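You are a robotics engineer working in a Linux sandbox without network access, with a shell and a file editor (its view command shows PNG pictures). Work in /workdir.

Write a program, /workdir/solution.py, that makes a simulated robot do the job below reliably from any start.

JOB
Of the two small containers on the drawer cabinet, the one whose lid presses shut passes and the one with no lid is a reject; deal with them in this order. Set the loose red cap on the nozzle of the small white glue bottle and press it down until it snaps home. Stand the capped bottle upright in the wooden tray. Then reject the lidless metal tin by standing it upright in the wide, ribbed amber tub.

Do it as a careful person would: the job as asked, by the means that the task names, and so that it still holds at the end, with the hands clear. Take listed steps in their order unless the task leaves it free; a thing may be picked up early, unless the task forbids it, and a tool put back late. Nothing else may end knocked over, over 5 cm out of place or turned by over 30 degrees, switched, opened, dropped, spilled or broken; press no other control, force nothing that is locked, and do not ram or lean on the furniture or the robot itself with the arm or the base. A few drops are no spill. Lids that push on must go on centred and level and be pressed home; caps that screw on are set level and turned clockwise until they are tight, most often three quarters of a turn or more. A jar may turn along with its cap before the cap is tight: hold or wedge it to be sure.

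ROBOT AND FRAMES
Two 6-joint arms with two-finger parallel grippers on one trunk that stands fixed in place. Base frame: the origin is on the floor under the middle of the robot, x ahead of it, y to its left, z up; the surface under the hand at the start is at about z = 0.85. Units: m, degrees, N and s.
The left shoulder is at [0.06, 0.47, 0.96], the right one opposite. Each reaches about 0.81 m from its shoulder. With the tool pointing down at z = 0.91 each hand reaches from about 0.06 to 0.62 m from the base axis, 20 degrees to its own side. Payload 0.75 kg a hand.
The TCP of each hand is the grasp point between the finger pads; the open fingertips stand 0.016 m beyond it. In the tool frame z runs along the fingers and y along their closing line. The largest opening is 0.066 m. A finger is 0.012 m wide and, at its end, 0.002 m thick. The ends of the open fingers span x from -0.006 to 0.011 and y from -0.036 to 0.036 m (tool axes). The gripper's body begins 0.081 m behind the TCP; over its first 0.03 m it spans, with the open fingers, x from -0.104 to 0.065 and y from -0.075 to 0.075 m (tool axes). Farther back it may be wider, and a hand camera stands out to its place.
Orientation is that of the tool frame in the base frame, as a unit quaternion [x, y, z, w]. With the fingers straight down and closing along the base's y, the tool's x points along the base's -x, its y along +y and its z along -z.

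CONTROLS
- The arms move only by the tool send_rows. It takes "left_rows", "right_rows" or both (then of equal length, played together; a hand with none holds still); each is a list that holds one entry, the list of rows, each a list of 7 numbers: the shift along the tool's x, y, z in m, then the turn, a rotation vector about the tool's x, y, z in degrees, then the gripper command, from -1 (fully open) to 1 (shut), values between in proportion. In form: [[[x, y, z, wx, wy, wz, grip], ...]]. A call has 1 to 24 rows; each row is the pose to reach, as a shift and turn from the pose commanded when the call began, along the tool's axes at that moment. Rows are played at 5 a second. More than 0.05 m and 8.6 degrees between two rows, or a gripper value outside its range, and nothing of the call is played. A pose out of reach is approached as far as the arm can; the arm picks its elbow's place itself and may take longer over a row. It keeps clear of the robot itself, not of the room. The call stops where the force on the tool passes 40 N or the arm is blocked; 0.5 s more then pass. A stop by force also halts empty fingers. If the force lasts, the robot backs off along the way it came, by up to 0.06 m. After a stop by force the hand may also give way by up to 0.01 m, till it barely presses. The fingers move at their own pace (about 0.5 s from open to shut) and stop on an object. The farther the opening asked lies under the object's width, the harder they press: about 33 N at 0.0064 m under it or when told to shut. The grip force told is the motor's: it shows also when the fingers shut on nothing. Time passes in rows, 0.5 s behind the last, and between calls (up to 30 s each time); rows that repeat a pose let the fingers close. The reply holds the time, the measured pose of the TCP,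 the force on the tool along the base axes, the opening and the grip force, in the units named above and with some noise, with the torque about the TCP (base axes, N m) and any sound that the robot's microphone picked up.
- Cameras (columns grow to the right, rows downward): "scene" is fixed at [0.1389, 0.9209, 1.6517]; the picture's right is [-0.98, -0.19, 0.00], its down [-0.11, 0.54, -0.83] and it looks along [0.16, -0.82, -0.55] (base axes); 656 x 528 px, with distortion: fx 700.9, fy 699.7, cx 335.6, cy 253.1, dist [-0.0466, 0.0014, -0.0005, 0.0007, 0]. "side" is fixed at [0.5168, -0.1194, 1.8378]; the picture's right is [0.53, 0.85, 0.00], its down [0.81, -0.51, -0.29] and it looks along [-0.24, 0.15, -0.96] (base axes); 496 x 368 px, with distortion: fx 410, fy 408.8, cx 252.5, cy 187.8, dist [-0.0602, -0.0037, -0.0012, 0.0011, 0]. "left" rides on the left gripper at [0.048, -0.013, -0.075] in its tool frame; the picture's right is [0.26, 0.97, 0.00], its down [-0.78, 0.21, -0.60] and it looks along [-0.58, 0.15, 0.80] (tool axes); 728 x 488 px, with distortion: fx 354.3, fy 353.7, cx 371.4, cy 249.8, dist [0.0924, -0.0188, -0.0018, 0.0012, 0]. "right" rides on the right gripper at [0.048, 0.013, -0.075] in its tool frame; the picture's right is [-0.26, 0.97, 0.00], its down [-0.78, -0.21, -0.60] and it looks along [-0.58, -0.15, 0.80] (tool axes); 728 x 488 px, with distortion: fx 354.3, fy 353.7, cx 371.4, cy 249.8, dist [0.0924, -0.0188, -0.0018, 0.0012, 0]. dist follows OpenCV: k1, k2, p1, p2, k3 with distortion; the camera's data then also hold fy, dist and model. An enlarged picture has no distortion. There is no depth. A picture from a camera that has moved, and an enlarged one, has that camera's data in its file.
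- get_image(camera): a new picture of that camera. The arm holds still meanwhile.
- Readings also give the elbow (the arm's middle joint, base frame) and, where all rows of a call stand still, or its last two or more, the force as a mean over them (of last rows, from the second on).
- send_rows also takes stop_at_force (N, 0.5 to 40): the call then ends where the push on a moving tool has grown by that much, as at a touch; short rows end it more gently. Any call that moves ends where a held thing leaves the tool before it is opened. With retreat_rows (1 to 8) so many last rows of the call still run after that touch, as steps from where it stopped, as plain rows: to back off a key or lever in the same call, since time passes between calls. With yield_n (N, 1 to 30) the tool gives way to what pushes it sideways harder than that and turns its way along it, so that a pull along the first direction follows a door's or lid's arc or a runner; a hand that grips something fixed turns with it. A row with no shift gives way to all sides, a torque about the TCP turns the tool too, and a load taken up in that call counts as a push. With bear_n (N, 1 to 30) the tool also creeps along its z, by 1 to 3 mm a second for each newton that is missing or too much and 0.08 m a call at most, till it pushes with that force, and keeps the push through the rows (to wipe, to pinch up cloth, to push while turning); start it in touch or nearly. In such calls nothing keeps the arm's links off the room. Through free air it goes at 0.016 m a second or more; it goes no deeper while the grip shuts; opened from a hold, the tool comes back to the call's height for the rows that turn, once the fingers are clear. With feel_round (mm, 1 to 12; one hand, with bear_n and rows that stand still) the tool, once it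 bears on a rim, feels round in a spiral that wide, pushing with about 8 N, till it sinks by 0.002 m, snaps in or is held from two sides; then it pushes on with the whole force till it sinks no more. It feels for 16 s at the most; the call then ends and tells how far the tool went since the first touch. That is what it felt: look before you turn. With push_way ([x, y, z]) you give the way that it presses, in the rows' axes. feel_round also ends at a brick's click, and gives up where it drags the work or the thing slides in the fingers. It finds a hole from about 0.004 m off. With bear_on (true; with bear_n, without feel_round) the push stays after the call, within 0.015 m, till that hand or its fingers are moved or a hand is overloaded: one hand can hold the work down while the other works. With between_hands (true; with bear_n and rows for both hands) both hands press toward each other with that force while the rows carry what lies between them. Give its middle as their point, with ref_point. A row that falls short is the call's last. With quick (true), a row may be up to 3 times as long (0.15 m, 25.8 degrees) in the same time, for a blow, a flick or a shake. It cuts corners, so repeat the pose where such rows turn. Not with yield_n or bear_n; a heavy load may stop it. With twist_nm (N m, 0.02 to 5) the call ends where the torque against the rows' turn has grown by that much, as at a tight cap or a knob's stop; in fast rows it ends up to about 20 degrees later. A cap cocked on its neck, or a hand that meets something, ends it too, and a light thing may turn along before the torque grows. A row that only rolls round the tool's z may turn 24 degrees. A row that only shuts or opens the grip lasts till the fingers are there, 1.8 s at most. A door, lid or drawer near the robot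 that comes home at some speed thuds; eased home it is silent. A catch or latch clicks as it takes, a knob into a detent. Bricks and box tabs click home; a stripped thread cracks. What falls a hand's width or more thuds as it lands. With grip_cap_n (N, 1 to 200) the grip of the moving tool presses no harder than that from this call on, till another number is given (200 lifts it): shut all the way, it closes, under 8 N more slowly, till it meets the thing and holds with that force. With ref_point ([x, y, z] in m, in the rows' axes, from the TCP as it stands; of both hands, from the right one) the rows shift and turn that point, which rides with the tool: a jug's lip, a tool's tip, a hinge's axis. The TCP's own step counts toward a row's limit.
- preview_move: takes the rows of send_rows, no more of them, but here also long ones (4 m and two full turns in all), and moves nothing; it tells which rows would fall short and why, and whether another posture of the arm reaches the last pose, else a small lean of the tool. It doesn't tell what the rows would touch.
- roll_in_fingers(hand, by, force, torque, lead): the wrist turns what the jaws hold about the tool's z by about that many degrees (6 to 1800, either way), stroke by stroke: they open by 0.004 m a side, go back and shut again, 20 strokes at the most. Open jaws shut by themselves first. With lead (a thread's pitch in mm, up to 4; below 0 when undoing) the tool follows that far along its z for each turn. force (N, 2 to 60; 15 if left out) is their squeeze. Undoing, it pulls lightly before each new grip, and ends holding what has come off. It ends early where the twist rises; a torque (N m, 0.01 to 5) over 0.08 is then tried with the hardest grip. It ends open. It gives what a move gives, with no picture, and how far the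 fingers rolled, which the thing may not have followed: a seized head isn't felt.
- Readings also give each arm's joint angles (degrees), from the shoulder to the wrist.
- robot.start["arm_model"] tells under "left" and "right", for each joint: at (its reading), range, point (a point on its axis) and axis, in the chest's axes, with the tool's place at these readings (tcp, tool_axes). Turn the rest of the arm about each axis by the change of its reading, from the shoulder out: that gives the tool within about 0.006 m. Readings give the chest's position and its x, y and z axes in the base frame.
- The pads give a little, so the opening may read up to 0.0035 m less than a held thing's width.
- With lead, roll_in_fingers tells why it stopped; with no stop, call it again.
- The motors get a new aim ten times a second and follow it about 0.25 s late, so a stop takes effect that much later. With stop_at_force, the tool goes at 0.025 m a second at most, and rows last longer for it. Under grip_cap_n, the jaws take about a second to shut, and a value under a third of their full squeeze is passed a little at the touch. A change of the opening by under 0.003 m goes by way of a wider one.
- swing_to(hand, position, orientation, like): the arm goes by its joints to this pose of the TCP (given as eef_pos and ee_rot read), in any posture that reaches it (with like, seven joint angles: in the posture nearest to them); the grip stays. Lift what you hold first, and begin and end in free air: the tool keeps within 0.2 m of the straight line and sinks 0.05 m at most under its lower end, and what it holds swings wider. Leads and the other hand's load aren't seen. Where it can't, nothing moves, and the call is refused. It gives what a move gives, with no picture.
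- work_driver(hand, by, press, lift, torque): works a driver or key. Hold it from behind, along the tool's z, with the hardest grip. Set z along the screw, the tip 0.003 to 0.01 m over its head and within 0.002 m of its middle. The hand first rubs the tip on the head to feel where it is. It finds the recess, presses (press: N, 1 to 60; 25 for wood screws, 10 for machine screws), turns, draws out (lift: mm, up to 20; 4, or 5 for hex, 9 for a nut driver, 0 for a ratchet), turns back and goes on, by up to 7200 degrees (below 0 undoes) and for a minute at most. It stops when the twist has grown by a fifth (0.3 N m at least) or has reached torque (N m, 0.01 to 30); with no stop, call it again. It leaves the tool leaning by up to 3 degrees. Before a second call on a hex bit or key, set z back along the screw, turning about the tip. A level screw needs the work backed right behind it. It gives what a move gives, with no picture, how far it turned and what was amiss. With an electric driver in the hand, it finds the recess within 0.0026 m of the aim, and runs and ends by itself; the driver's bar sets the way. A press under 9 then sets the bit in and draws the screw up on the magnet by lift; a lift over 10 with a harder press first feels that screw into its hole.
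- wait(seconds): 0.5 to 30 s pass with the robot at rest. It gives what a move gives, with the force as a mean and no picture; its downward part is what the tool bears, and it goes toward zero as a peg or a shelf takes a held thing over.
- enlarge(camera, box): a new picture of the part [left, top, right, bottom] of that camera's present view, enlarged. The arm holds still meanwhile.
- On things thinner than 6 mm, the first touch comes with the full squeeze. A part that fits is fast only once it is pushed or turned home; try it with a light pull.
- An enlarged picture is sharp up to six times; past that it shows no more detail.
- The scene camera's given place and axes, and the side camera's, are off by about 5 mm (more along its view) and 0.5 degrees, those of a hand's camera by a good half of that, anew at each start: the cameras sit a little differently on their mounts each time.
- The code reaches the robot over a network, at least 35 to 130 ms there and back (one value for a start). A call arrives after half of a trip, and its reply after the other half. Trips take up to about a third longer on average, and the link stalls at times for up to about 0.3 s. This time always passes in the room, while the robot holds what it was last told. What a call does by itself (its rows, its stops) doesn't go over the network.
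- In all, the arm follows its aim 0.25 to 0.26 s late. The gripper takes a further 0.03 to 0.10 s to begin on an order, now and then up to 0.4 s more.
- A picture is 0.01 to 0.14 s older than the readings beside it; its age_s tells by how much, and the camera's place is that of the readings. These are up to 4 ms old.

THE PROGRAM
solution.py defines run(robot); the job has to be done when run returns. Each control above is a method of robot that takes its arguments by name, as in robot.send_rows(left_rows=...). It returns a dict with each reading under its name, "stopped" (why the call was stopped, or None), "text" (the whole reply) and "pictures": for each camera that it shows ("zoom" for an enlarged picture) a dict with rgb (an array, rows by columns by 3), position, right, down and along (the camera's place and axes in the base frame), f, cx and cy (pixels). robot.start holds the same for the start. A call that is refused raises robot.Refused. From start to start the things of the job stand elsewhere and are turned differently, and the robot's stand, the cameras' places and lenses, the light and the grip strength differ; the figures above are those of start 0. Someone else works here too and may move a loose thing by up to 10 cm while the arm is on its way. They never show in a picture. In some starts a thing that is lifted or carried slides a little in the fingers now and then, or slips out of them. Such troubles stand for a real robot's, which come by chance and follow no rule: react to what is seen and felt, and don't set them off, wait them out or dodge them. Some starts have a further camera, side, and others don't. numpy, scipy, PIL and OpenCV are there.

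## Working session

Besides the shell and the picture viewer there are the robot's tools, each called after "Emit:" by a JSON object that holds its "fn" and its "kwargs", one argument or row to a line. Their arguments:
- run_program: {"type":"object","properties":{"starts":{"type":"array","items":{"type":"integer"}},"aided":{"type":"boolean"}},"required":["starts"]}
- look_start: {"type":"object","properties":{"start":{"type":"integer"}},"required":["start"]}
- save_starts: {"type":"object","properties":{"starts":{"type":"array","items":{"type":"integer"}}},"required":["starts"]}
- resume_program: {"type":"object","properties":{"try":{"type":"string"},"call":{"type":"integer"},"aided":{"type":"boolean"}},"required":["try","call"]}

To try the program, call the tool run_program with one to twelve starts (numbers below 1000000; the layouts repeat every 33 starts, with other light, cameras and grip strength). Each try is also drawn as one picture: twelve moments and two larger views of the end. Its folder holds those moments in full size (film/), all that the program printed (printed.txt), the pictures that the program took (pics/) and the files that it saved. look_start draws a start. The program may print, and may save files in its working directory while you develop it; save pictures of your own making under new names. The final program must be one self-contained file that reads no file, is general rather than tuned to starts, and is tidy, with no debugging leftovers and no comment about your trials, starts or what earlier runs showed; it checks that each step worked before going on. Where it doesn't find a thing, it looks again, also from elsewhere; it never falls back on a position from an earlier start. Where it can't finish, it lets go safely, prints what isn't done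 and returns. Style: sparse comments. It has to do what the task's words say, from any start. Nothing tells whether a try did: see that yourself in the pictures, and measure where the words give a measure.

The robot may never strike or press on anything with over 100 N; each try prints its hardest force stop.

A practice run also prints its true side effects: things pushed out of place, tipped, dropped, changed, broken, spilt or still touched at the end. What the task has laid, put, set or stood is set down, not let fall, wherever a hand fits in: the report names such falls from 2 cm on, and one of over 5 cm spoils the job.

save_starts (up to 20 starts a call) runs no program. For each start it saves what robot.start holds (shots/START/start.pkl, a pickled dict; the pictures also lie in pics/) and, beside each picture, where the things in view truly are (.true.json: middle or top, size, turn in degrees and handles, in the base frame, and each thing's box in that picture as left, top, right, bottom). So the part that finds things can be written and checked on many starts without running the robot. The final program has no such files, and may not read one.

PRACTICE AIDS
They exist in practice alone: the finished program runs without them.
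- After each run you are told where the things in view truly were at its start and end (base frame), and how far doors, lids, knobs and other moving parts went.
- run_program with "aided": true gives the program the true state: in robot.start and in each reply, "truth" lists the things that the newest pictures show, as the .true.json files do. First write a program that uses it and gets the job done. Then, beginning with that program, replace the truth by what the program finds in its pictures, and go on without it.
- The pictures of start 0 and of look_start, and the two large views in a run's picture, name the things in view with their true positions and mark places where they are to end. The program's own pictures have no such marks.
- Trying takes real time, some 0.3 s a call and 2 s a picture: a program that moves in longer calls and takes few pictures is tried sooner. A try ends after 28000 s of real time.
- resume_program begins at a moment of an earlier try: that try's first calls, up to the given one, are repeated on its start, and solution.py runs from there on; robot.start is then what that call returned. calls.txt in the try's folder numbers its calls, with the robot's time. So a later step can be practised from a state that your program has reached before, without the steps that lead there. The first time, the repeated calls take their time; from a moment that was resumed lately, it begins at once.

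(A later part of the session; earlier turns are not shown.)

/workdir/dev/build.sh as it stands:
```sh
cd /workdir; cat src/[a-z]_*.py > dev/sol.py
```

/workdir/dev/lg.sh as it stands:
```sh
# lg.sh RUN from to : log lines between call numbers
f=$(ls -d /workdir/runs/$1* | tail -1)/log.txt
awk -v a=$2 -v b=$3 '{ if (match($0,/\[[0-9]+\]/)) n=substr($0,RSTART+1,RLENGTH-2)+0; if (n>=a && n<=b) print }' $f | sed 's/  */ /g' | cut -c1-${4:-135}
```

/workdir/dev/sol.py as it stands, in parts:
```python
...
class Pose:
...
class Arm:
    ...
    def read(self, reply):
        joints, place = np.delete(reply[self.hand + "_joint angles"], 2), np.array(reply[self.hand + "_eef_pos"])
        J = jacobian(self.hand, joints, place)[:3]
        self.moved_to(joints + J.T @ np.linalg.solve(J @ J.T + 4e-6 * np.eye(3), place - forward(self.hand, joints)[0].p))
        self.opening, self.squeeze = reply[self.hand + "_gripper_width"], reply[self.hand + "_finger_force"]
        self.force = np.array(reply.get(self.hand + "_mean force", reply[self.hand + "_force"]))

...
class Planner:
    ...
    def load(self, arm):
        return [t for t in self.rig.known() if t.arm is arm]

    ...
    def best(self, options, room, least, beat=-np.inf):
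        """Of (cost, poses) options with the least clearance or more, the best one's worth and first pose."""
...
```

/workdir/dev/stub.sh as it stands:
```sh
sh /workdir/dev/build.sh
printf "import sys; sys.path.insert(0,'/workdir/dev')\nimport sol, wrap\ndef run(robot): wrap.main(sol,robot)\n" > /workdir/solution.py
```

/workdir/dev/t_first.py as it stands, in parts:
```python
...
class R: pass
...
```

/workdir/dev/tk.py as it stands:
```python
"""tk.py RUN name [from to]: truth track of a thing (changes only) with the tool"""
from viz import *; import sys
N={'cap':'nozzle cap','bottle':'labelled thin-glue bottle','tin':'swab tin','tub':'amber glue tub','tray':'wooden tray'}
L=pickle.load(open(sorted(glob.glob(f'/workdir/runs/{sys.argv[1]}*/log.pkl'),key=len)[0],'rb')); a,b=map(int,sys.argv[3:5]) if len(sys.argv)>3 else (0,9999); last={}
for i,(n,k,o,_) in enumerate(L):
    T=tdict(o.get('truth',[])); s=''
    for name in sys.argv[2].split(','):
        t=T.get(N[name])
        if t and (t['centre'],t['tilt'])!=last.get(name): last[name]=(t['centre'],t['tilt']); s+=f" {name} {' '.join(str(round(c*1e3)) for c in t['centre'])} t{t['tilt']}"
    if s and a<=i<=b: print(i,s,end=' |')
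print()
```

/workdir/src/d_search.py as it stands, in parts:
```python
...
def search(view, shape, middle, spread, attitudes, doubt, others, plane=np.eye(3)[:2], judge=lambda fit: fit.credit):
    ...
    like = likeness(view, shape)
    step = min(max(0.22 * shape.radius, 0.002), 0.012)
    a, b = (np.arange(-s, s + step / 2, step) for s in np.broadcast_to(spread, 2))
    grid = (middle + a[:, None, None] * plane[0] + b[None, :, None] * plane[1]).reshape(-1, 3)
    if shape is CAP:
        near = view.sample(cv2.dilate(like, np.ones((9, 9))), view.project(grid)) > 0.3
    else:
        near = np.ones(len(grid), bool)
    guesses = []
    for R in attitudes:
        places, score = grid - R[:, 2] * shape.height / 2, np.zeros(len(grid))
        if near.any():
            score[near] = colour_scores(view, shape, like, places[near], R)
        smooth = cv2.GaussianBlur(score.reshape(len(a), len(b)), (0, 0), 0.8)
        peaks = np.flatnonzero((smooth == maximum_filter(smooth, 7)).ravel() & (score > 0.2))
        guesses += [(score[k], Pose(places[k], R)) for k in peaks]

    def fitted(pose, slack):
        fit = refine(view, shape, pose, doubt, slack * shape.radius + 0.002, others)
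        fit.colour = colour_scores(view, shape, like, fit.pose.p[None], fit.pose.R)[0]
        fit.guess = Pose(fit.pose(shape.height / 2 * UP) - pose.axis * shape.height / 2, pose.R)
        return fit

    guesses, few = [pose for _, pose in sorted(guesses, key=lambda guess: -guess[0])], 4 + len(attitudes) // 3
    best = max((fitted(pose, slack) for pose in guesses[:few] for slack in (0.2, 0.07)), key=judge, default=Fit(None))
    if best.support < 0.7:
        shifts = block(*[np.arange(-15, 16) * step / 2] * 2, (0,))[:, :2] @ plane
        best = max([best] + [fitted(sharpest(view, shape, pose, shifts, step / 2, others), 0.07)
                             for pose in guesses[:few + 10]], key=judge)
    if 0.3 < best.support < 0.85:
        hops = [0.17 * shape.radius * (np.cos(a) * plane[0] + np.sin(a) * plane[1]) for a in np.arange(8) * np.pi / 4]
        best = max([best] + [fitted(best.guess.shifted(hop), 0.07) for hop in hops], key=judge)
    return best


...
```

View /workdir/v/a.png

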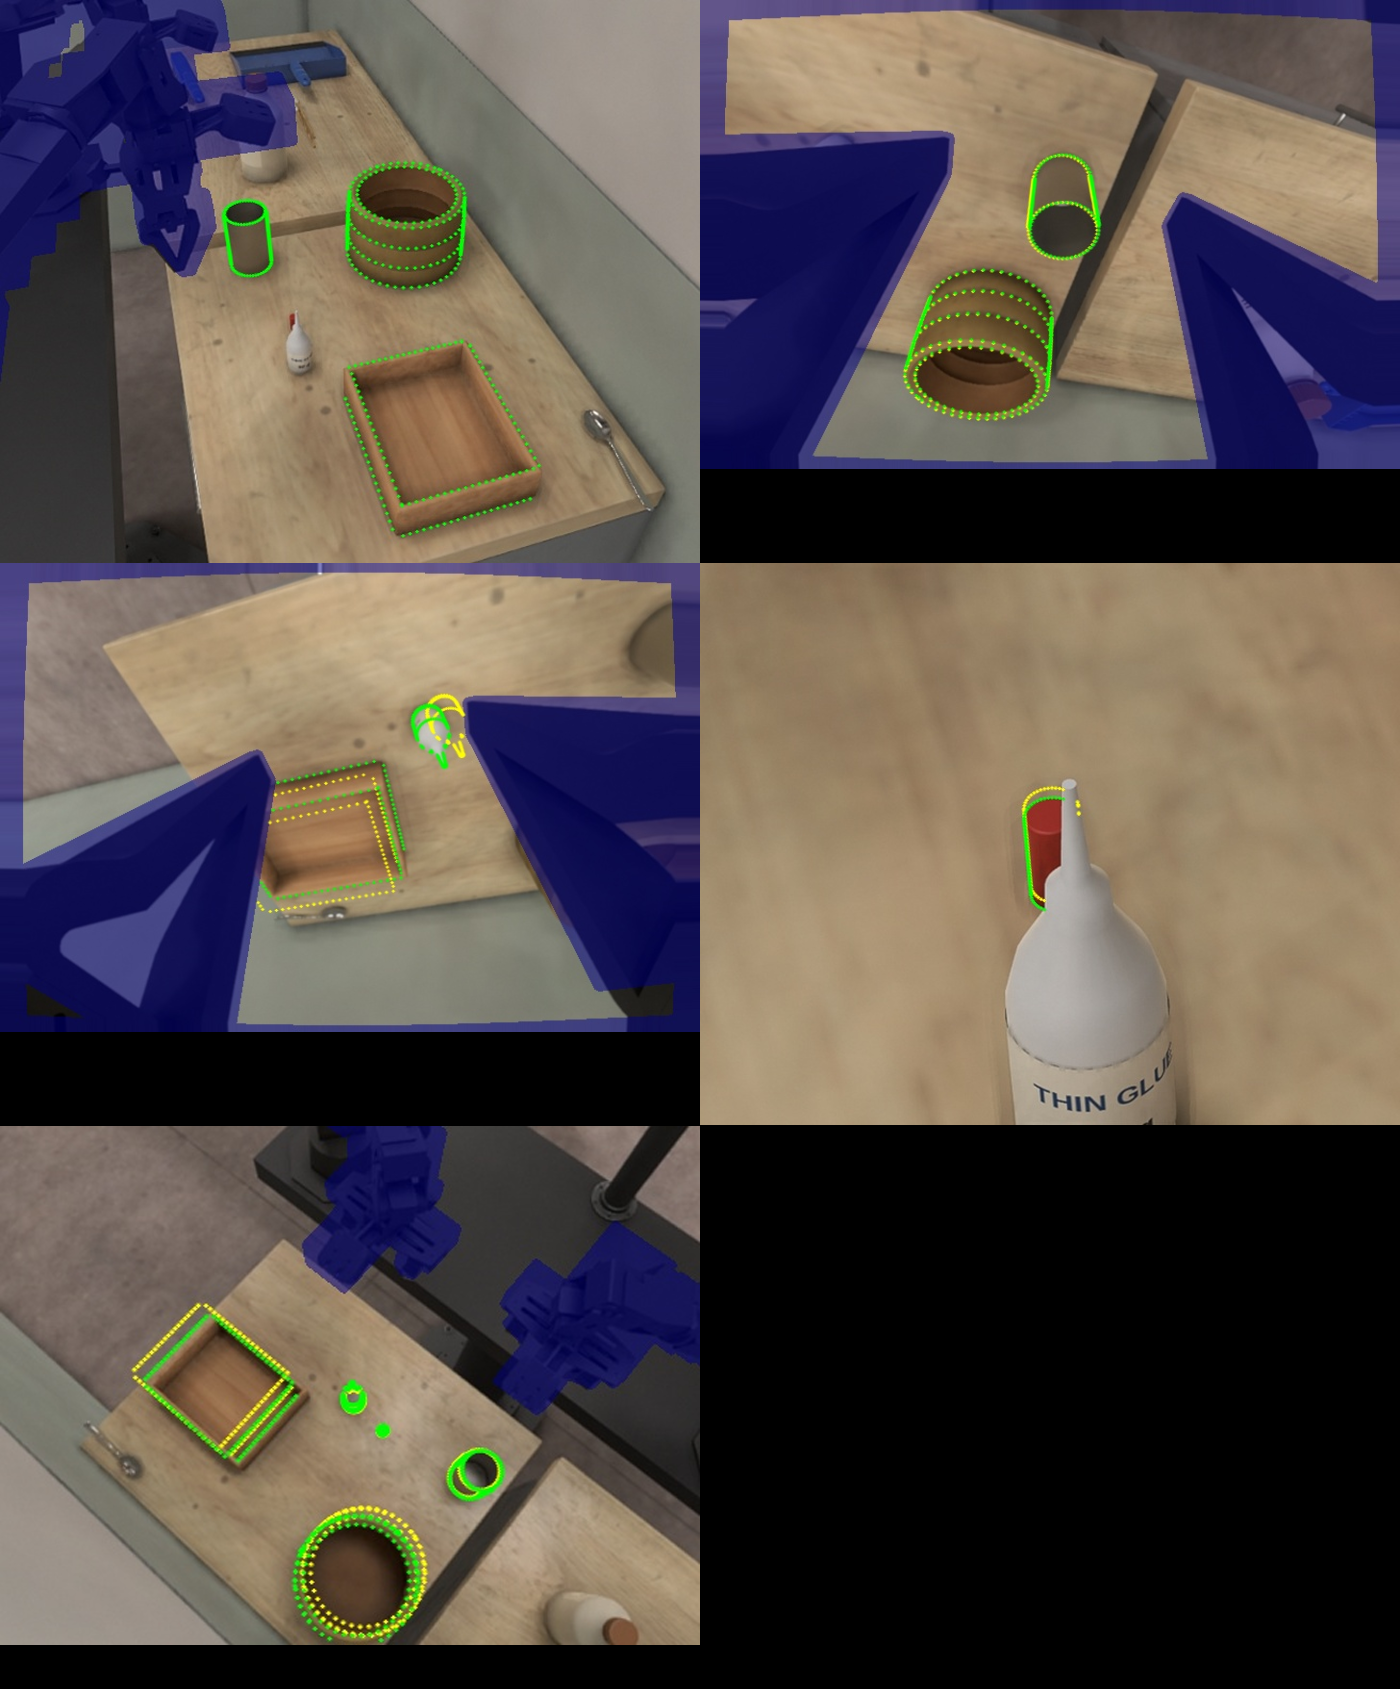

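```bash
cd /workdir; python - <<'E'
p='src/d_search.py'; s=open(p).read()
s=s.replace('''    guesses, few = [pose for _, pose in sorted(guesses, key=lambda guess: -guess[0])], 4 + len(attitudes) // 3
''','''    guesses, few = [pose for _, pose in sorted(guesses, key=lambda guess: -guess[0])], 4 + len(attitudes) // 3
    if len(attitudes) == 1:
        guesses, few = [Pose(middle - R[:, 2] * shape.height / 2, R)] + guesses, few + 1
''')
s=s.replace("    if best.support < 0.7:\n","    if best.support < 0.85:\n")
open(p,'w').write(s)
E
sh dev/build.sh; cd dev; cat replay.py | head -50; head -30 t_bench.py; head -20 t_b2.py
```

```text
"""replay logged runs through the present code and collect views with fits"""
from viz import *; import wrap,sys,os,copy
class End(Exception): pass
class Fake:
    class Refused(Exception): pass
    def __init__(s,L): s.L=L; s.i=0; s.start=L[0][2]
    def __getattr__(s,n):
        def f(**k):
            s.i+=1
            if s.i>=len(s.L) or s.L[s.i][0]!=n: raise End()
            return s.L[s.i][2]
        return f
if __name__=='__main__':
    out=[]
    for run in sys.argv[2:]:
        L=getlog(run); r=Fake(L)
        def trace(rig,view,camera,thing,fit):
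            if fit.pull is not None and fit.support>.5: out.append(dict(run=run,i=r.i,cam=camera.name,name=thing.shape.name,capped=thing.shape is CAPPED,held=bool(thing.arm),pose=fit.pose,exp=thing.pose if thing.local else None,vpose=view.pose,open=cv2.imencode('.png',view.open)[1],needs=view.needs,others=[(s.name,p) for s,p in rig.others(thing)],f=view.f,sup=fit.support,seen=fit.seen))
        sol.Rig.trace=trace
        try: sol.run(r)
        except End: pass
        print(run,r.i,len(L),len(out))
    pickle.dump(out,open(sys.argv[1],'wb'))
from viz import *; import sys
ims=[]
for s in map(int,sys.argv[1:]):
    r=start(s); v=View(r['pictures']['scene']); T=truth(s)
    xs,ys=np.arange(0.1,1.1,.005),np.arange(-.8,.7,.005)
    P=block(xs,ys,(TABLE,)).reshape(len(xs),len(ys),3); px=v.project(P)
    im=(v.sample(v.rgb,px)*v.sees(px)[...,None]).copy()
    v=mkview(r,'scene'); c=find_bench(v); poly=c[:2]+BENCH_HALF*[[1,1],[1,-1],[-1,-1],[-1,1]]
    cv2.polylines(im,[np.rint((poly[:,::-1]-[ys[0],xs[0]])/.005).astype(np.int32)],True,(0,255,0),1)
    cv2.putText(im,str(s),(3,15),0,.5,(255,255,0)); ims.append(im); print(s,c[:2],end='; ')
sheet(ims,6,'/workdir/v/a.png')
from viz import *
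for s in range(0,23,1):
    T=truth(s); b=find_bench(View(start(s)['pictures']['scene'])); print(s,b[:2]*1e3,(b-T['nozzle cap']['centre'])[:2]*1e3,end=' |')
```

```bash
cd /workdir; python - <<'E'
p='src/d_search.py'; s=open(p).read()
s=s.replace('''    guesses, few = [pose for _, pose in sorted(guesses, key=lambda guess: -guess[0])], 4 + len(attitudes) // 3
    if len(attitudes) == 1:
        guesses, few = [Pose(middle - R[:, 2] * shape.height / 2, R)] + guesses, few + 1
''','''    guesses, few = [pose for _, pose in sorted(guesses, key=lambda guess: -guess[0])], 5 + len(attitudes) // 3
''')
s=s.replace("    guesses = []\n","    guesses = [(1.0, Pose(middle - attitudes[0][:, 2] * shape.height / 2, attitudes[0]))]\n")
s=s.replace("for slack in (0.2, 0.07)), key=judge, default=Fit(None))","for slack in (0.2, 0.07)), key=judge)")
open(p,'w').write(s)
E
cat > dev/audit.py <<'E'
"""audit.py RUN: near misses in aided runs"""
import pickle,glob,sys,re,numpy as np
np.set_printoptions(precision=0,suppress=True)
N={'nozzle cap':'cap','labelled thin-glue bottle':'bottle','swab tin':'tin','amber glue tub':'tub','wooden tray':'tray'}
for d in sorted(glob.glob(f'/workdir/runs/{sys.argv[1]}*'),key=lambda d:(d[14:17],int(d.split('start')[1]))):
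    L=pickle.load(open(d+'/log.pkl','rb')); out=[]; last={}; shut={'left':-1,'right':-1}; held={}; tilt={}; fmax=0; idle={}
    for i,(n,k,o,_) in enumerate(L):
        for h in shut:
            if k.get(h+'_rows'): shut[h]=k[h+'_rows'][0][-1][6]
        for t in o.get('truth',[]):
            if t['name'] in N and 'centre' in t:
                m=N[t['name']]; c=np.array(t['centre']); tilt[m]=max(tilt.get(m,0),t['tilt'])
                if m in last:
                    c0,i0=last[m]; mv=np.linalg.norm(c-c0)
                    if mv>.0025 and (m in('tub','tray') or not any(held.get(j) for j in range(i0,i+1)) and 1 not in shut.values()): out.append(f'{m}@{i0}-{i}:{mv*1e3:.0f}')
                last[m]=(c,i)
        held[i]=1 in shut.values()
    T=open(d+'/log.txt').read(); err={}
    for l in T.splitlines():
        if '<<' in l:
            for m,v in re.findall(r'(\w+)\[([^\]]*)\]',l): err[m]=max(err.get(m,0),np.linalg.norm([float(x) for x in v.split()]))
    low=len([1 for x in re.findall(r' s(\d\.\d\d)/',T) if float(x)<.6])
    print(d[14:],len(L),'| moved',*out,'| tilt',*[f'{m}{v}' for m,v in tilt.items() if v>3],'| err',*[f'{m}{v:.0f}' for m,v in err.items() if v>9],'| low',low,*re.findall(r'Trouble: (.*)',T),*re.findall(r'>> (locate \w+|shift \w+|stand_up \w+)',T))
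E
python dev/audit.py 029; sh dev/stub.sh; cd dev; export OMP_NUM_THREADS=1; timeout 500 python t_first.py scene tray,bottle
```

```text
029_start66 144 | moved bottle@12-13:12 | tilt bottle5 tin15 | err bottle435 | low 26 the bottle is not where it was locate bottle locate bottle
029_start67 139 | moved | tilt tin12 | err tin10 | low 0
029_start68 112 | moved tin@68-69:66 | tilt | err | low 7 the tin is not where it was locate tin
029_start70 97 | moved | tilt tin19 | err | low 4
029_start72 124 | moved | tilt tin8 | err | low 3
029_start74 104 | moved | tilt tin6 | err | low 0
029_start75 100 | moved | tilt tin7 | err tray11 | low 1
029_start76 93 | moved | tilt tin9 | err tin11 | low 2
029_start78 99 | moved | tilt tin7 | err tub9 tray11 | low 2
029_start79 96 | moved | tilt | err | low 0
029_start81 105 | moved tin@60-61:83 | tilt tin8 | err | low 5 the tin has been moved locate tin
029_start82 93 | moved | tilt tin8 | err | low 2
80 scene bottle err 11 s0.89 f0.65 c0.53 cr0.33 vis0.36
107 scene bottle err 297 s0.33 f0.23 c0.66 cr0.15 vis0.31
```

```bash
cd /workdir/dev; python tk.py 029_start70 tin 70 200; python tk.py 029_start66 tin 110 200; python tk.py 029_start67 tin 105 200; sh lg.sh 029_start70 76 92 120
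```

```text
72  tin 322 70 902 t4 |73  tin 321 71 918 t4 |75  tin 322 68 1051 t7 |76  tin 551 81 1044 t19 |77  tin 551 79 1041 t18 |81  tin 553 69 1026 t17 |83  tin 553 69 1027 t17 |84  tin 548 76 919 t6 |86  tin 549 72 915 t6 |87  tin 551 72 915 t7 |88  tin 552 69 912 t0 |
118  tin 333 153 901 t2 |119  tin 332 154 919 t2 |120  tin 331 153 919 t2 |122  tin 333 151 1050 t4 |123  tin 573 105 1047 t15 |124  tin 574 106 1039 t14 |126  tin 574 106 1040 t14 |128  tin 574 105 1035 t13 |130  tin 574 105 1036 t14 |131  tin 571 107 922 t3 |133  tin 573 106 913 t2 |134  tin 574 105 913 t2 |135  tin 575 105 912 t0 |
111  tin 417 180 902 t5 |112  tin 417 180 918 t5 |113  tin 416 180 918 t5 |114  tin 416 182 1047 t4 |115  tin 643 128 1045 t12 |116  tin 643 128 1044 t12 |120  tin 617 139 1036 t7 |121  tin 618 139 1036 t7 |124  tin 617 141 1033 t7 |126  tin 625 135 918 t3 |128  tin 626 136 913 t2 |129  tin 627 135 913 t2 |130  tin 628 134 912 t0 |
 [78] left f383 tin s0.46/0.16 c0.63 v0.56 miss [ 1.1 -1.2 -1.6] [-0.7 0.7 -0.1] z1.2
 [79] left f354 tray s0.97/0.82 c0.70 v0.29 miss [ 11.1 -13.7 -12.7] [-2.8 1.7 -2.6] z1.5
 [79] left f354 tin s0.46/0.18 c0.65 v0.57 miss [ 1.4 -1.4 -1.4] [-1. 0.2 -0.1] z1.2
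 [80] scene f2056 tub s0.83/0.72 c0.89 v0.63 miss [-1.3 -0.2 0.1] [ -0.1 -0.2 -10.5] z0.7
[80] way_to 0.0107
 [82] left f383 tin s0.43/0.11 c0.78 v0.57 miss [ 1.1 -1.6 -1.7] [-1. 0.4 -0.1] z1.2
 [83] scene f3414 tin s0.84/0.62 c0.88 v0.66 miss [ 7.8 -4. 1.8] [-6.7 -8.5 -1.9] z3.4
 [85] left f398 tin s0.48/0.28 c0.52 v0.58 miss [-3.1 1.3 0.9] [4.2 2.1 0.2] z2.0
[86] down 0.002 [-7.4 5.3 5.9] [-17.4 13.7 -7.5]
[87] down 0.005 [-5.8 4.8 5.9] [-16.2 14.4 -5. ]
[87] >> release tin t=64
[89] << release tin None tub[-0.3 -1.5 0.6] tray[-0. -0.8 -0.1] tin[-4.1 1.1 0. ] bottle[-2. -0.3 1.6]
[89] << set_down tin None tub[-0.3 -1.5 0.6] tray[-0. -0.8 -0.1] tin[-4.1 1.1 0. ] bottle[-2. -0.3 1.6]
 [90] scene f3371 tin s0.79/0.70 c0.32 v0.55 miss [2.7 0.3 9.4] [-0.9 -0. 2.5] z0.9
```

Emit:
{"fn": "run_program", "kwargs": {
  "starts": [99,102,104,106,107,110,113,116,117,118,119,121],
  "aided": true
}}

```text
start 99: the program ran to its end; ended at 276 s after 133 calls; force stops 0; side effects: none; picture: runs/034_start99/film.png
truly, at the start (base frame, m): labelled thin-glue bottle middle [0.306, 0.008, 0.902], turned -41.0 degrees; wooden tray top [0.435, -0.19, 0.858], turned 88.0 degrees; swab tin middle [0.33, 0.156, 0.9], turned 150.0 degrees; wax tub top [0.562, 0.107, 0.862], turned 56.0 degrees; nozzle cap middle [0.315, 0.05, 0.862], turned 90.0 degrees; wooden tray middle [0.435, -0.19, 0.875], turned 90.0 degrees; amber glue tub middle [0.562, 0.107, 0.907], turned 56.0 degrees; lid middle [0.48, 0.47, 1.033], turned -100.0 degrees; wood-glue bottle middle [0.48, 0.47, 0.944], turned -100.0 degrees; top abrasives cabinet drawer middle [0.471, -0.03, 0.719], slid to 0.0 (shut 0.0, open 0.385)
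truly, at the end (base frame, m): labelled thin-glue bottle middle [0.436, -0.189, 0.91], turned -61.0 degrees; wooden tray top [0.435, -0.19, 0.858], turned 88.0 degrees; swab tin middle [0.572, 0.106, 0.912], turned 148.0 degrees; wax tub top [0.562, 0.107, 0.862], turned 56.0 degrees; nozzle cap middle [0.436, -0.189, 0.953], turned 80.0 degrees; wooden tray middle [0.435, -0.19, 0.875], turned 90.0 degrees; lid middle [0.48, 0.47, 1.033], turned -100.0 degrees; wood-glue bottle middle [0.48, 0.47, 0.944], turned -100.0 degrees
truly, parts that move: top abrasives cabinet drawer slides from 0 (shut) to 385 (open) mm: 0 at the start, 0 to 0 on the way, 0 at the end; second abrasives cabinet drawer slides from 0 (shut) to 385 (open) mm: 0 at the start, 0 to 0 on the way, 0 at the end
[50] SOUND snap

start 102: the program ran to its end; ended at 219 s after 97 calls; force stops 0; side effects: none; picture: runs/034_start102/film.png
truly, at the start (base frame, m): labelled thin-glue bottle middle [0.465, -0.032, 0.902], turned 42.0 degrees; wooden tray top [0.427, -0.19, 0.858], turned 88.0 degrees; swab tin middle [0.312, 0.154, 0.9], turned 20.0 degrees; wax tub top [0.538, 0.137, 0.862], turned 155.0 degrees; nozzle cap middle [0.307, 0.05, 0.862], turned 90.0 degrees; wooden tray middle [0.427, -0.19, 0.875], turned 90.0 degrees; amber glue tub middle [0.538, 0.137, 0.907], turned 155.0 degrees; lid middle [0.48, 0.47, 1.033], turned -100.0 degrees; top abrasives cabinet drawer middle [0.471, -0.03, 0.719], slid to 0.0 (shut 0.0, open 0.385)
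truly, at the end (base frame, m): labelled thin-glue bottle middle [0.431, -0.188, 0.91], turned 32.0 degrees; wooden tray top [0.427, -0.19, 0.858], turned 88.0 degrees; swab tin middle [0.553, 0.146, 0.912], turned 27.0 degrees; wax tub top [0.539, 0.136, 0.862], turned 155.0 degrees; nozzle cap middle [0.431, -0.188, 0.953], turned 70.0 degrees; wooden tray middle [0.427, -0.19, 0.875], turned 90.0 degrees; lid middle [0.48, 0.47, 1.033], turned -100.0 degrees; wood-glue bottle middle [0.48, 0.47, 0.944], turned -100.0 degrees
truly, parts that move: top abrasives cabinet drawer slides from 0 (shut) to 385 (open) mm: 0 at the start, 0 to 0 on the way, 0 at the end; second abrasives cabinet drawer slides from 0 (shut) to 385 (open) mm: 0 at the start, 0 to 0 on the way, 0 at the end
[43] SOUND snap

start 104: the program ran to its end; ended at 1778 s after 414 calls; force stops 1, the hardest at 40 N; side effects: swab tin was dropped, not set down; picture: runs/034_start104/film.png
truly, at the start (base frame, m): labelled thin-glue bottle middle [0.495, -0.096, 0.902], turned -3.0 degrees; wooden tray top [0.439, -0.24, 0.858], turned 88.0 degrees; swab tin middle [0.311, 0.109, 0.9], turned -139.0 degrees; wax tub top [0.513, 0.044, 0.862], turned -175.0 degrees; nozzle cap middle [0.319, 0.0, 0.862], turned 90.0 degrees; wooden tray middle [0.439, -0.24, 0.875], turned 90.0 degrees; amber glue tub middle [0.513, 0.044, 0.907], turned -175.0 degrees; lid middle [0.48, 0.42, 1.033], turned -100.0 degrees; wood-glue bottle middle [0.48, 0.42, 0.944], turned -100.0 degrees; teaspoon middle [0.639, -0.33, 0.857], turned 90.0 degrees; top abrasives cabinet drawer middle [0.471, -0.08, 0.719], slid to 0.0 (shut 0.0, open 0.385)
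truly, at the end (base frame, m): labelled thin-glue bottle middle [0.442, -0.238, 0.91], turned -13.0 degrees; wooden tray top [0.439, -0.24, 0.858], turned 88.0 degrees; wax tub top [0.513, 0.044, 0.862], turned -175.0 degrees; nozzle cap middle [0.442, -0.238, 0.953], turned 56.0 degrees; wooden tray middle [0.439, -0.24, 0.875], turned 90.0 degrees; lid middle [0.48, 0.42, 1.033], turned -100.0 degrees; wood-glue bottle middle [0.48, 0.42, 0.944], turned -100.0 degrees
truly, parts that move: top abrasives cabinet drawer slides from 0 (shut) to 385 (open) mm: 0 at the start, 0 to 0 on the way, -0 at the end; second abrasives cabinet drawer slides from 0 (shut) to 385 (open) mm: 0 at the start, 0 to 0 on the way, 0 at the end
[22] STOPPED stopped in row 1 (right hand): the force on the tool passed its limit at 40 N (the readings are from after the stop); the commanded pose is now the measured one
[22] Trouble: the grip on the cap has failed
[63] SOUND snap
[100] STOPPED stopped in row 11 (left hand): the held thing left the tool; the commanded pose is now the measured one
[100] SOUND thud
[101] Trouble: stopped in row 11 (left hand): the held thing left the tool; the commanded pose is now the measured one
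[160] Trouble: the tin is not to be found
[206] Trouble: the tin is not to be found
[262] Trouble: the grip on the tin has failed
[298] Trouble: the grip on the tin has failed
[339] Trouble: the grip on the tin has failed
[375] Trouble: the grip on the tin has failed
[409] Trouble: the grip on the tin has failed
[414] Not done: the tin is not in the tub

start 106: the program ran to its end; ended at 259 s after 116 calls; force stops 0; side effects: none; picture: runs/034_start106/film.png
truly, at the start (base frame, m): labelled thin-glue bottle middle [0.487, -0.097, 0.902], turned 87.0 degrees; wooden tray top [0.535, -0.24, 0.858], turned 88.0 degrees; swab tin middle [0.445, 0.098, 0.9], turned 129.0 degrees; wax tub top [0.673, 0.077, 0.862], turned -131.0 degrees; nozzle cap middle [0.415, 0.0, 0.862], turned 90.0 degrees; wooden tray middle [0.535, -0.24, 0.875], turned 90.0 degrees; lid middle [0.48, 0.42, 1.033], turned -100.0 degrees; wood-glue bottle middle [0.48, 0.42, 0.944], turned -100.0 degrees; top abrasives cabinet drawer middle [0.471, -0.08, 0.719], slid to 0.0 (shut 0.0, open 0.385)
truly, at the end (base frame, m): labelled thin-glue bottle middle [0.538, -0.239, 0.91], turned 77.0 degrees; wooden tray top [0.535, -0.24, 0.858], turned 88.0 degrees; swab tin middle [0.644, 0.07, 0.912], turned 168.0 degrees; wax tub top [0.673, 0.077, 0.862], turned -131.0 degrees; lid middle [0.48, 0.42, 1.033], turned -100.0 degrees; nozzle cap middle [0.538, -0.239, 0.953], turned 73.0 degrees; wood-glue bottle middle [0.48, 0.42, 0.944], turned -100.0 degrees
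truly, parts that move: top abrasives cabinet drawer slides from 0 (shut) to 385 (open) mm: 0 at the start, 0 to 0 on the way, 0 at the end; second abrasives cabinet drawer slides from 0 (shut) to 385 (open) mm: 0 at the start, 0 to 0 on the way, 0 at the end
[53] SOUND snap

start 107: the program ran to its end; ended at 267 s after 115 calls; force stops 0; side effects: none; picture: runs/034_start107/film.png
truly, at the start (base frame, m): labelled thin-glue bottle middle [0.306, -0.184, 0.902], turned -31.0 degrees; wooden tray top [0.446, -0.24, 0.858], turned 88.0 degrees; swab tin middle [0.313, 0.083, 0.9], turned 85.0 degrees; wax tub top [0.508, 0.064, 0.862], turned -16.0 degrees; nozzle cap middle [0.326, 0.0, 0.862], turned 90.0 degrees; amber glue tub middle [0.508, 0.064, 0.907], turned -16.0 degrees; wooden tray middle [0.446, -0.24, 0.875], turned 90.0 degrees; lid middle [0.48, 0.42, 1.033], turned -100.0 degrees; wood-glue bottle middle [0.48, 0.42, 0.944], turned -100.0 degrees
truly, at the end (base frame, m): labelled thin-glue bottle middle [0.45, -0.24, 0.91], turned -50.0 degrees; wooden tray top [0.446, -0.24, 0.858], turned 88.0 degrees; swab tin middle [0.508, 0.05, 0.912], turned 105.0 degrees; wax tub top [0.508, 0.064, 0.862], turned -17.0 degrees; nozzle cap middle [0.45, -0.24, 0.953], turned 51.0 degrees; wooden tray middle [0.446, -0.24, 0.875], turned 90.0 degrees; lid middle [0.48, 0.42, 1.033], turned -100.0 degrees; wood-glue bottle middle [0.48, 0.42, 0.944], turned -100.0 degrees; amber glue tub middle [0.508, 0.064, 0.907], turned -17.0 degrees
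truly, parts that move: top abrasives cabinet drawer slides from 0 (shut) to 385 (open) mm: 0 at the start, 0 to 0 on the way, 0 at the end; second abrasives cabinet drawer slides from 0 (shut) to 385 (open) mm: 0 at the start, 0 to 0 on the way, 0 at the end
[50] SOUND snap

start 110: the program ran to its end; ended at 219 s after 103 calls; force stops 0; side effects: none; picture: runs/034_start110/film.png
truly, at the start (base frame, m): labelled thin-glue bottle middle [0.438, 0.088, 0.902], turned 109.0 degrees; wooden tray top [0.48, -0.218, 0.858], turned 88.0 degrees; swab tin middle [0.357, 0.118, 0.9], turned 142.0 degrees; wax tub top [0.603, 0.011, 0.862], turned 98.0 degrees; nozzle cap middle [0.36, 0.022, 0.862], turned 90.0 degrees; wooden tray middle [0.48, -0.218, 0.875], turned 90.0 degrees; lid middle [0.48, 0.37, 1.033], turned -100.0 degrees; wood-glue bottle middle [0.48, 0.37, 0.944], turned -100.0 degrees; amber glue tub middle [0.603, 0.011, 0.907], turned 98.0 degrees; top abrasives cabinet drawer middle [0.471, -0.13, 0.719], slid to 0.0 (shut 0.0, open 0.385)
truly, at the end (base frame, m): labelled thin-glue bottle middle [0.48, -0.217, 0.91], turned 78.0 degrees; wooden tray top [0.48, -0.218, 0.858], turned 88.0 degrees; swab tin middle [0.604, 0.028, 0.912], turned 131.0 degrees; wax tub top [0.603, 0.011, 0.862], turned 98.0 degrees; nozzle cap middle [0.48, -0.217, 0.953], turned 59.0 degrees; lid middle [0.48, 0.37, 1.033], turned -100.0 degrees; wood-glue bottle middle [0.48, 0.37, 0.944], turned -100.0 degrees; wooden tray middle [0.48, -0.218, 0.875], turned 90.0 degrees
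truly, parts that move: top abrasives cabinet drawer slides from 0 (shut) to 385 (open) mm: 0 at the start, 0 to 0 on the way, 0 at the end; second abrasives cabinet drawer slides from 0 (shut) to 385 (open) mm: 0 at the start, 0 to 0 on the way, 0 at the end
[43] SOUND snap

start 113: the program ran to its end; ended at 236 s after 106 calls; force stops 0; side effects: none; picture: runs/034_start113/film.png
truly, at the start (base frame, m): labelled thin-glue bottle middle [0.577, 0.04, 0.902], turned -136.0 degrees; wooden tray top [0.53, -0.137, 0.858], turned 88.0 degrees; swab tin middle [0.377, 0.207, 0.9], turned -50.0 degrees; wax tub top [0.56, 0.191, 0.862], turned -92.0 degrees; nozzle cap middle [0.41, 0.103, 0.862], turned 90.0 degrees; amber glue tub middle [0.56, 0.191, 0.907], turned -92.0 degrees; wooden tray middle [0.53, -0.137, 0.875], turned 90.0 degrees; lid middle [0.53, 0.47, 1.033], turned -100.0 degrees; wood-glue bottle middle [0.53, 0.47, 0.944], turned -100.0 degrees
truly, at the end (base frame, m): labelled thin-glue bottle middle [0.502, -0.106, 0.91], turned -176.0 degrees; wooden tray top [0.53, -0.137, 0.858], turned 88.0 degrees; swab tin middle [0.554, 0.179, 0.912], turned -32.0 degrees; wax tub top [0.56, 0.191, 0.862], turned -92.0 degrees; nozzle cap middle [0.502, -0.106, 0.953], turned 21.0 degrees; lid middle [0.53, 0.47, 1.033], turned -100.0 degrees
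truly, parts that move: top abrasives cabinet drawer slides from 0 (shut) to 385 (open) mm: 0 at the start, 0 to 0 on the way, 0 at the end; second abrasives cabinet drawer slides from 0 (shut) to 385 (open) mm: 0 at the start, 0 to 0 on the way, 0 at the end
[43] SOUND snap

start 116: the program ran to its end; ended at 204 s after 101 calls; force stops 0; side effects: none; picture: runs/034_start116/film.png
truly, at the start (base frame, m): labelled thin-glue bottle middle [0.446, -0.074, 0.902], turned -108.0 degrees; wooden tray top [0.532, -0.24, 0.858], turned 88.0 degrees; swab tin middle [0.439, 0.117, 0.9], turned -141.0 degrees; wax tub top [0.644, 0.035, 0.862], turned 141.0 degrees; nozzle cap middle [0.412, 0.0, 0.862], turned 90.0 degrees; wooden tray middle [0.532, -0.24, 0.875], turned 90.0 degrees; lid middle [0.48, 0.42, 1.033], turned -100.0 degrees; amber glue tub middle [0.644, 0.035, 0.907], turned 141.0 degrees; wood-glue bottle middle [0.48, 0.42, 0.944], turned -100.0 degrees
truly, at the end (base frame, m): labelled thin-glue bottle middle [0.535, -0.239, 0.91], turned -128.0 degrees; wooden tray top [0.532, -0.24, 0.858], turned 88.0 degrees; swab tin middle [0.616, 0.036, 0.912], turned -149.0 degrees; wax tub top [0.645, 0.035, 0.862], turned 141.0 degrees; lid middle [0.48, 0.42, 1.033], turned -100.0 degrees; nozzle cap middle [0.535, -0.239, 0.953], turned 30.0 degrees; wood-glue bottle middle [0.48, 0.42, 0.944], turned -100.0 degrees; wooden tray middle [0.532, -0.24, 0.875], turned 90.0 degrees
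truly, parts that move: top abrasives cabinet drawer slides from 0 (shut) to 385 (open) mm: 0 at the start, 0 to 0 on the way, 0 at the end; second abrasives cabinet drawer slides from 0 (shut) to 385 (open) mm: 0 at the start, 0 to 0 on the way, 0 at the end
[45] SOUND snap

start 117: the program ran to its end; ended at 229 s after 97 calls; force stops 0; side effects: none; picture: runs/034_start117/film.png
truly, at the start (base frame, m): labelled thin-glue bottle middle [0.432, -0.124, 0.902], turned 8.0 degrees; wooden tray top [0.56, -0.29, 0.858], turned 88.0 degrees; swab tin middle [0.407, 0.113, 0.9], turned -125.0 degrees; wax tub top [0.65, 0.069, 0.862], turned -77.0 degrees; nozzle cap middle [0.44, -0.05, 0.862], turned 90.0 degrees; lid middle [0.48, 0.37, 1.033], turned -100.0 degrees; wooden tray middle [0.56, -0.29, 0.875], turned 90.0 degrees; wood-glue bottle middle [0.48, 0.37, 0.944], turned -100.0 degrees; amber glue tub middle [0.65, 0.069, 0.907], turned -77.0 degrees; top abrasives cabinet drawer middle [0.471, -0.13, 0.719], slid to 0.0 (shut 0.0, open 0.385)
truly, at the end (base frame, m): labelled thin-glue bottle middle [0.56, -0.297, 0.91], turned -13.0 degrees; wooden tray top [0.56, -0.29, 0.858], turned 88.0 degrees; swab tin middle [0.627, 0.069, 0.912], turned -144.0 degrees; wax tub top [0.649, 0.069, 0.862], turned -77.0 degrees; lid middle [0.48, 0.37, 1.033], turned -100.0 degrees; wood-glue bottle middle [0.48, 0.37, 0.944], turned -100.0 degrees; nozzle cap middle [0.56, -0.297, 0.953], turned 50.0 degrees
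truly, parts that move: top abrasives cabinet drawer slides from 0 (shut) to 385 (open) mm: 0 at the start, 0 to 0 on the way, 0 at the end
[42] SOUND snap

start 118: the program ran to its end; ended at 285 s after 131 calls; force stops 0; side effects: none; picture: runs/034_start118/film.png
truly, at the start (base frame, m): labelled thin-glue bottle middle [0.365, -0.028, 0.902], turned -53.0 degrees; wooden tray top [0.546, -0.19, 0.858], turned 88.0 degrees; swab tin middle [0.373, 0.195, 0.9], turned -36.0 degrees; wax tub top [0.64, 0.16, 0.862], turned -164.0 degrees; nozzle cap middle [0.426, 0.05, 0.862], turned 90.0 degrees; wooden tray middle [0.546, -0.19, 0.875], turned 90.0 degrees; lid middle [0.48, 0.47, 1.033], turned -100.0 degrees; amber glue tub middle [0.64, 0.16, 0.907], turned -164.0 degrees; wood-glue bottle middle [0.48, 0.47, 0.944], turned -100.0 degrees; top abrasives cabinet drawer middle [0.471, -0.03, 0.719], slid to 0.0 (shut 0.0, open 0.385)
truly, at the end (base frame, m): labelled thin-glue bottle middle [0.545, -0.192, 0.91], turned -83.0 degrees; wooden tray top [0.546, -0.19, 0.858], turned 88.0 degrees; swab tin middle [0.645, 0.176, 0.912], turned -26.0 degrees; wax tub top [0.64, 0.16, 0.862], turned -164.0 degrees; nozzle cap middle [0.545, -0.192, 0.953], turned 50.0 degrees; wood-glue bottle middle [0.48, 0.47, 0.944], turned -100.0 degrees
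truly, parts that move: top abrasives cabinet drawer slides from 0 (shut) to 385 (open) mm: 0 at the start, 0 to 0 on the way, 0 at the end; second abrasives cabinet drawer slides from 0 (shut) to 385 (open) mm: 0 at the start, 0 to 0 on the way, 0 at the end
[47] SOUND snap

start 119: the program ran to its end; ended at 217 s after 99 calls; force stops 0; side effects: none; picture: runs/034_start119/film.png
truly, at the start (base frame, m): labelled thin-glue bottle middle [0.495, -0.078, 0.902], turned -136.0 degrees; wooden tray top [0.431, -0.24, 0.858], turned 88.0 degrees; swab tin middle [0.369, 0.162, 0.9], turned -174.0 degrees; wax tub top [0.563, 0.095, 0.862], turned -161.0 degrees; nozzle cap middle [0.311, 0.0, 0.862], turned 90.0 degrees; wooden tray middle [0.431, -0.24, 0.875], turned 90.0 degrees; amber glue tub middle [0.563, 0.095, 0.907], turned -161.0 degrees; lid middle [0.48, 0.42, 1.033], turned -100.0 degrees; wood-glue bottle middle [0.48, 0.42, 0.944], turned -100.0 degrees; top abrasives cabinet drawer middle [0.471, -0.08, 0.719], slid to 0.0 (shut 0.0, open 0.385)
truly, at the end (base frame, m): labelled thin-glue bottle middle [0.418, -0.217, 0.91], turned -136.0 degrees; wooden tray top [0.431, -0.24, 0.858], turned 88.0 degrees; swab tin middle [0.576, 0.103, 0.912], turned -173.0 degrees; wax tub top [0.564, 0.095, 0.862], turned -161.0 degrees; nozzle cap middle [0.418, -0.217, 0.953], turned 69.0 degrees; wooden tray middle [0.431, -0.24, 0.875], turned 90.0 degrees; lid middle [0.48, 0.42, 1.033], turned -100.0 degrees; wood-glue bottle middle [0.48, 0.42, 0.944], turned -100.0 degrees
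truly, parts that move: top abrasives cabinet drawer slides from 0 (shut) to 385 (open) mm: 0 at the start, 0 to 0 on the way, 0 at the end; second abrasives cabinet drawer slides from 0 (shut) to 385 (open) mm: 0 at the start, 0 to 0 on the way, 0 at the end
[45] SOUND snap

start 121: the program ran to its end; ended at 231 s after 106 calls; force stops 0; side effects: none; picture: runs/034_start121/film.png
truly, at the start (base frame, m): labelled thin-glue bottle middle [0.365, -0.181, 0.902], turned -105.0 degrees; wooden tray top [0.524, -0.34, 0.858], turned 88.0 degrees; swab tin middle [0.348, 0.081, 0.9], turned 92.0 degrees; wax tub top [0.565, -0.022, 0.862], turned -96.0 degrees; lid middle [0.48, 0.32, 1.033], turned -100.0 degrees; wood-glue bottle middle [0.48, 0.32, 0.944], turned -100.0 degrees; nozzle cap middle [0.404, -0.1, 0.862], turned 90.0 degrees; hand brush middle [0.38, 0.65, 0.889], turned 95.0 degrees; clean swab middle [0.591, 0.466, 0.854], turned 90.0 degrees; clean swab middle [0.6, 0.501, 0.854], turned 90.0 degrees; wooden tray middle [0.524, -0.34, 0.875], turned 90.0 degrees; amber glue tub middle [0.565, -0.022, 0.907], turned -96.0 degrees; top abrasives cabinet drawer middle [0.471, -0.18, 0.719], slid to 0.0 (shut 0.0, open 0.385); dustpan middle [0.62, 0.72, 0.882], turned 90.0 degrees
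truly, at the end (base frame, m): labelled thin-glue bottle middle [0.526, -0.34, 0.91], turned -125.0 degrees; wooden tray top [0.524, -0.34, 0.858], turned 88.0 degrees; swab tin middle [0.537, -0.016, 0.912], turned 58.0 degrees; wax tub top [0.566, -0.021, 0.862], turned -96.0 degrees; lid middle [0.48, 0.32, 1.033], turned -100.0 degrees; wood-glue bottle middle [0.48, 0.32, 0.944], turned -100.0 degrees; nozzle cap middle [0.526, -0.34, 0.953], turned 70.0 degrees; wooden tray middle [0.524, -0.34, 0.875], turned 90.0 degrees
truly, parts that move: top abrasives cabinet drawer slides from 0 (shut) to 385 (open) mm: 0 at the start, 0 to 0 on the way, 0 at the end; second abrasives cabinet drawer slides from 0 (shut) to 385 (open) mm: 0 at the start, 0 to 0 on the way, 0 at the end
[44] SOUND snap
```

```bash
cd /workdir/dev; python audit.py 034; sh lg.sh 034_start104 8 30 130; python tk.py 034_start104 cap 0 62; sh lg.sh 034_start104 82 104 130;  python tk.py 034_start104 tin 80 500
```

```text
034_start99 134 | moved | tilt tin7 | err | low 2 locate tin
034_start102 98 | moved | tilt | err | low 1
034_start104 415 | moved | tilt tin47 | err tin848 | low 279 the grip on the cap has failed stopped in row 11 (left hand): the held thing left the tool; the commanded pose is now the measured one the tin is not to be found the tin is not to be found the grip on the tin has failed the grip on the tin has failed the grip on the tin has failed the grip on the tin has failed the grip on the tin has failed locate tin locate tin locate tin
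034_start106 117 | moved | tilt bottle4 tin7 cap4 | err cap14 | low 1
034_start107 116 | moved | tilt tin7 | err tray10 tin12 bottle10 | low 3 locate bottle
034_start110 104 | moved | tilt tin7 | err | low 0
034_start113 107 | moved | tilt bottle9 cap9 | err | low 4
034_start116 102 | moved | tilt tin7 | err | low 0
034_start117 98 | moved | tilt tin6 | err tray19 | low 0
034_start118 132 | moved | tilt tin7 | err tray12 tin10 bottle11 cap10 | low 0
034_start119 100 | moved | tilt tin7 | err tray28 | low 3
034_start121 107 | moved | tilt tin12 | err | low 1
 [10] right f354 tub s0.79/0.64 c0.74 v0.64 miss [-2.4 5.7 3.1] [-0.1 -0.7 5.3] z0.8
 [10] right f354 tin s0.86/0.78 c0.99 v0.59 miss [-1.5 1. -1.6] [-0.2 0.1 -1.9] z0.6
 [10] right f354 bottle s0.83/0.66 c1.00 v0.58 miss [-0.2 0.7 -1.2] [0.3 0.5 4.1] z0.7
 [10] right f354 cap s0.98/0.84 c1.00 v1.00 miss [ 3.4 4.6 -14.4] [-1.9 1.4 -1.8] z1.5
 [11] right f2375 cap s0.99/0.84 c1.00 v1.00 miss [ 1.4 1.6 -5.3] [-0.1 0.1 -1.4] z1.7
 [13] right f354 tub s0.63/0.40 c0.83 v0.43 miss [ 0.2 -0.1 -1.2] [0.1 0.3 8. ] z0.3
 [13] right f354 tin s0.96/0.89 c0.77 v0.50 miss [0.3 0.9 0.6] [-0.4 0.2 1.3] z0.6
 [13] right f354 cap s1.00/0.85 c1.00 v1.00 miss [ 2.8 2.9 -7.7] [-2.4 1.9 -6. ] z1.9
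 [14] right f2089 cap s0.99/0.84 c1.00 v1.00 miss [ 1. 1. -2.5] [-0.2 0.4 26.9] z1.3
 [17] right f1494 cap s0.99/0.85 c1.00 v1.00 miss [ 0.6 0.7 -0.9] [-0.3 0.6 29.6] z0.8
 [21] right f1278 cap s0.97/0.86 c1.00 v1.00 miss [ 0.5 1.1 -0.7] [-1.3 1.4 10.8] z1.5
[22] STOPPED stopped in row 1 (right hand): the force on the tool passed its limit at 40 N (the readings are from after the stop);
[22] grip 0.0192 0.012 6.5
[22] Trouble: the grip on the cap has failed
[22] >> recover t=41
[25] << recover None tub[-3.5 2.4 0.5] tray[-5.3 2.7 -0. ] tin[-3.3 3.7 0.1] bottle[-4.3 2. 0.1] cap[-5.8 3.4 -0.1]
[25] >> cap_bottle t=41
[25] choose cap 0.0219 right 15.0 [61.8 31.9 80.6 -0.6 52.5 2.1]
[25] >> pick cap t=42
 [28] right f354 tub s0.76/0.61 c0.79 v0.65 miss [-0.8 -1.6 3.3] [-0.2 0.1 2.4] z0.8
 [28] right f354 tin s0.88/0.80 c1.00 v0.60 miss [-1.6 -2.4 0.7] [-0.5 0.3 -4. ] z0.9
 [28] right f354 bottle s0.82/0.68 c1.00 v0.46 miss [ 0.6 -0.4 -0.3] [ 0.5 1.5 16.3] z0.8
 [28] right f354 cap s0.98/0.84 c1.00 v1.00 miss [ 5.2 3.8 -12.1] [-1.7 1.9 -1.4] z2.3
 [29] right f2377 cap s0.98/0.84 c1.00 v1.00 miss [ 1.3 1.3 -4.1] [-0.2 0.5 -3.6] z1.5
0  cap 319 0 862 t0 |22  cap 321 1 863 t1 |23  cap 321 0 862 t0 |38  cap 321 1 862 t0 |39  cap 321 0 882 t0 |40  cap 321 1 882 t0 |41  cap 495 -95 998 t0 |42  cap 495 -95 997 t0 |43  cap 495 -95 996 t0 |49  cap 496 -94 972 t0 |50  cap 495 -95 973 t0 |51  cap 495 -95 972 t0 |52  cap 494 -95 972 t0 |55  cap 493 -96 973 t0 |56  cap 495 -94 972 t0 |57  cap 493 -95 975 t0 |58  cap 494 -95 972 t0 |59  cap 495 -94 963 t1 |60  cap 495 -94 954 t0 |61  cap 497 -95 946 t1 |62  cap 495 -96 946 t0 |
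 [84] left f354 tub s0.81/0.69 c0.93 v0.88 miss [ 0.1 -0. -0.2] [-0. 0.2 -6.8] z0.1
 [84] left f354 tray s0.87/0.68 c0.55 v0.82 miss [ 0.2 -0.4 -1.9] [ 0.2 -0.3 0.6] z0.4
 [84] left f354 tin s0.70/0.55 c0.99 v0.29 miss [-1.4 -0.2 1.2] [ 0.3 1.6 -0. ] z0.6
 [84] left f354 bottle s0.88/0.71 c0.83 v1.00 miss [-0. 1.4 0.3] [1.2 0.7 4.4] z0.6
 [85] left f594 tin s0.85/0.75 c0.99 v0.29 miss [1.1 0.1 0. ] [ 0.1 0. -0. ] z0.7
 [87] left f354 tub s0.73/0.49 c0.63 v0.68 miss [-0.4 -0.5 0.4] [-0.4 0.2 3.6] z0.3
 [87] left f354 tray s0.87/0.70 c0.53 v0.83 miss [ 0.5 -1.1 -0.7] [ 0.1 -0.1 0.3] z0.2
 [87] left f354 tin s0.85/0.71 c0.91 v0.61 miss [ 0.3 -0.5 -0.4] [-0.1 0.3 -0. ] z0.4
 [87] left f354 bottle s0.84/0.66 c0.73 v1.00 miss [-0.5 1. 0.9] [-1.3 -0.3 -1. ] z0.5
 [88] left f489 tin s0.90/0.77 c0.91 v0.61 miss [ 0.2 -0.1 -0.3] [-0. 0.2 -0. ] z0.2
 [91] left f414 tin s0.87/0.67 c0.90 v0.63 miss [ 0.2 -0.1 -0.3] [ 0. 0.3 -0. ] z0.3
 [96] left f368 tin s0.95/0.82 c0.89 v0.66 miss [ 0.2 -0.3 -0.4] [-0. 0.2 -0. ] z0.3
[97] grip 0.0045 0.0047 27.1
 [99] left f367 tin s0.94/0.78 c0.82 v0.59 miss [ 3.5 -4.1 0.8] [-0.1 -1.8 -0. ] z4.8
[99] << pick tin None tub[-1.7 1.2 0.6] tray[-4. 1.7 -0. ] tin[-3.8 4.1 1.2] bottle[-4.6 2.2 1.6]
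[99] >> set_down tin t=83
[99] way_to 0.0157
[100] STOPPED stopped in row 11 (left hand): the held thing left the tool; the commanded pose is now the measured one
[100] SOUND thud
[101] Trouble: stopped in row 11 (left hand): the held thing left the tool; the commanded pose is now the measured one
[101] >> recover t=84
[103] << recover None tub[-1.7 1.2 0.6] tray[-4. 1.7 -0. ] bottle[-4.6 2.2 1.6]
[103] >> locate tin t=84
 [104] scene f701 tin s0.25/0.18 c0.30 v1.00 at [242.7 73.5 900.4] [-0. -0. 1.]
 [104] scene f701 tin s0.30/0.23 c0.44 v1.00 at [244.7 -71.4 881.2] [-0.3 1. -0. ]
 [104] scene f701 tin s0.47/0.29 c0.31 v1.00 at [ 240.3 -159.8 898.9] [0. 0. 1.]
 [104] scene f701 tin s0.44/0.24 c0.45 v1.00 at [261.1 -99.8 880.5] [0. 1. 0.]
97  tin 315 105 901 t2 |98  tin 316 105 916 t2 |100  tin 253 -41 74 t47 |101  tin 278 -58 56 t14 |
```

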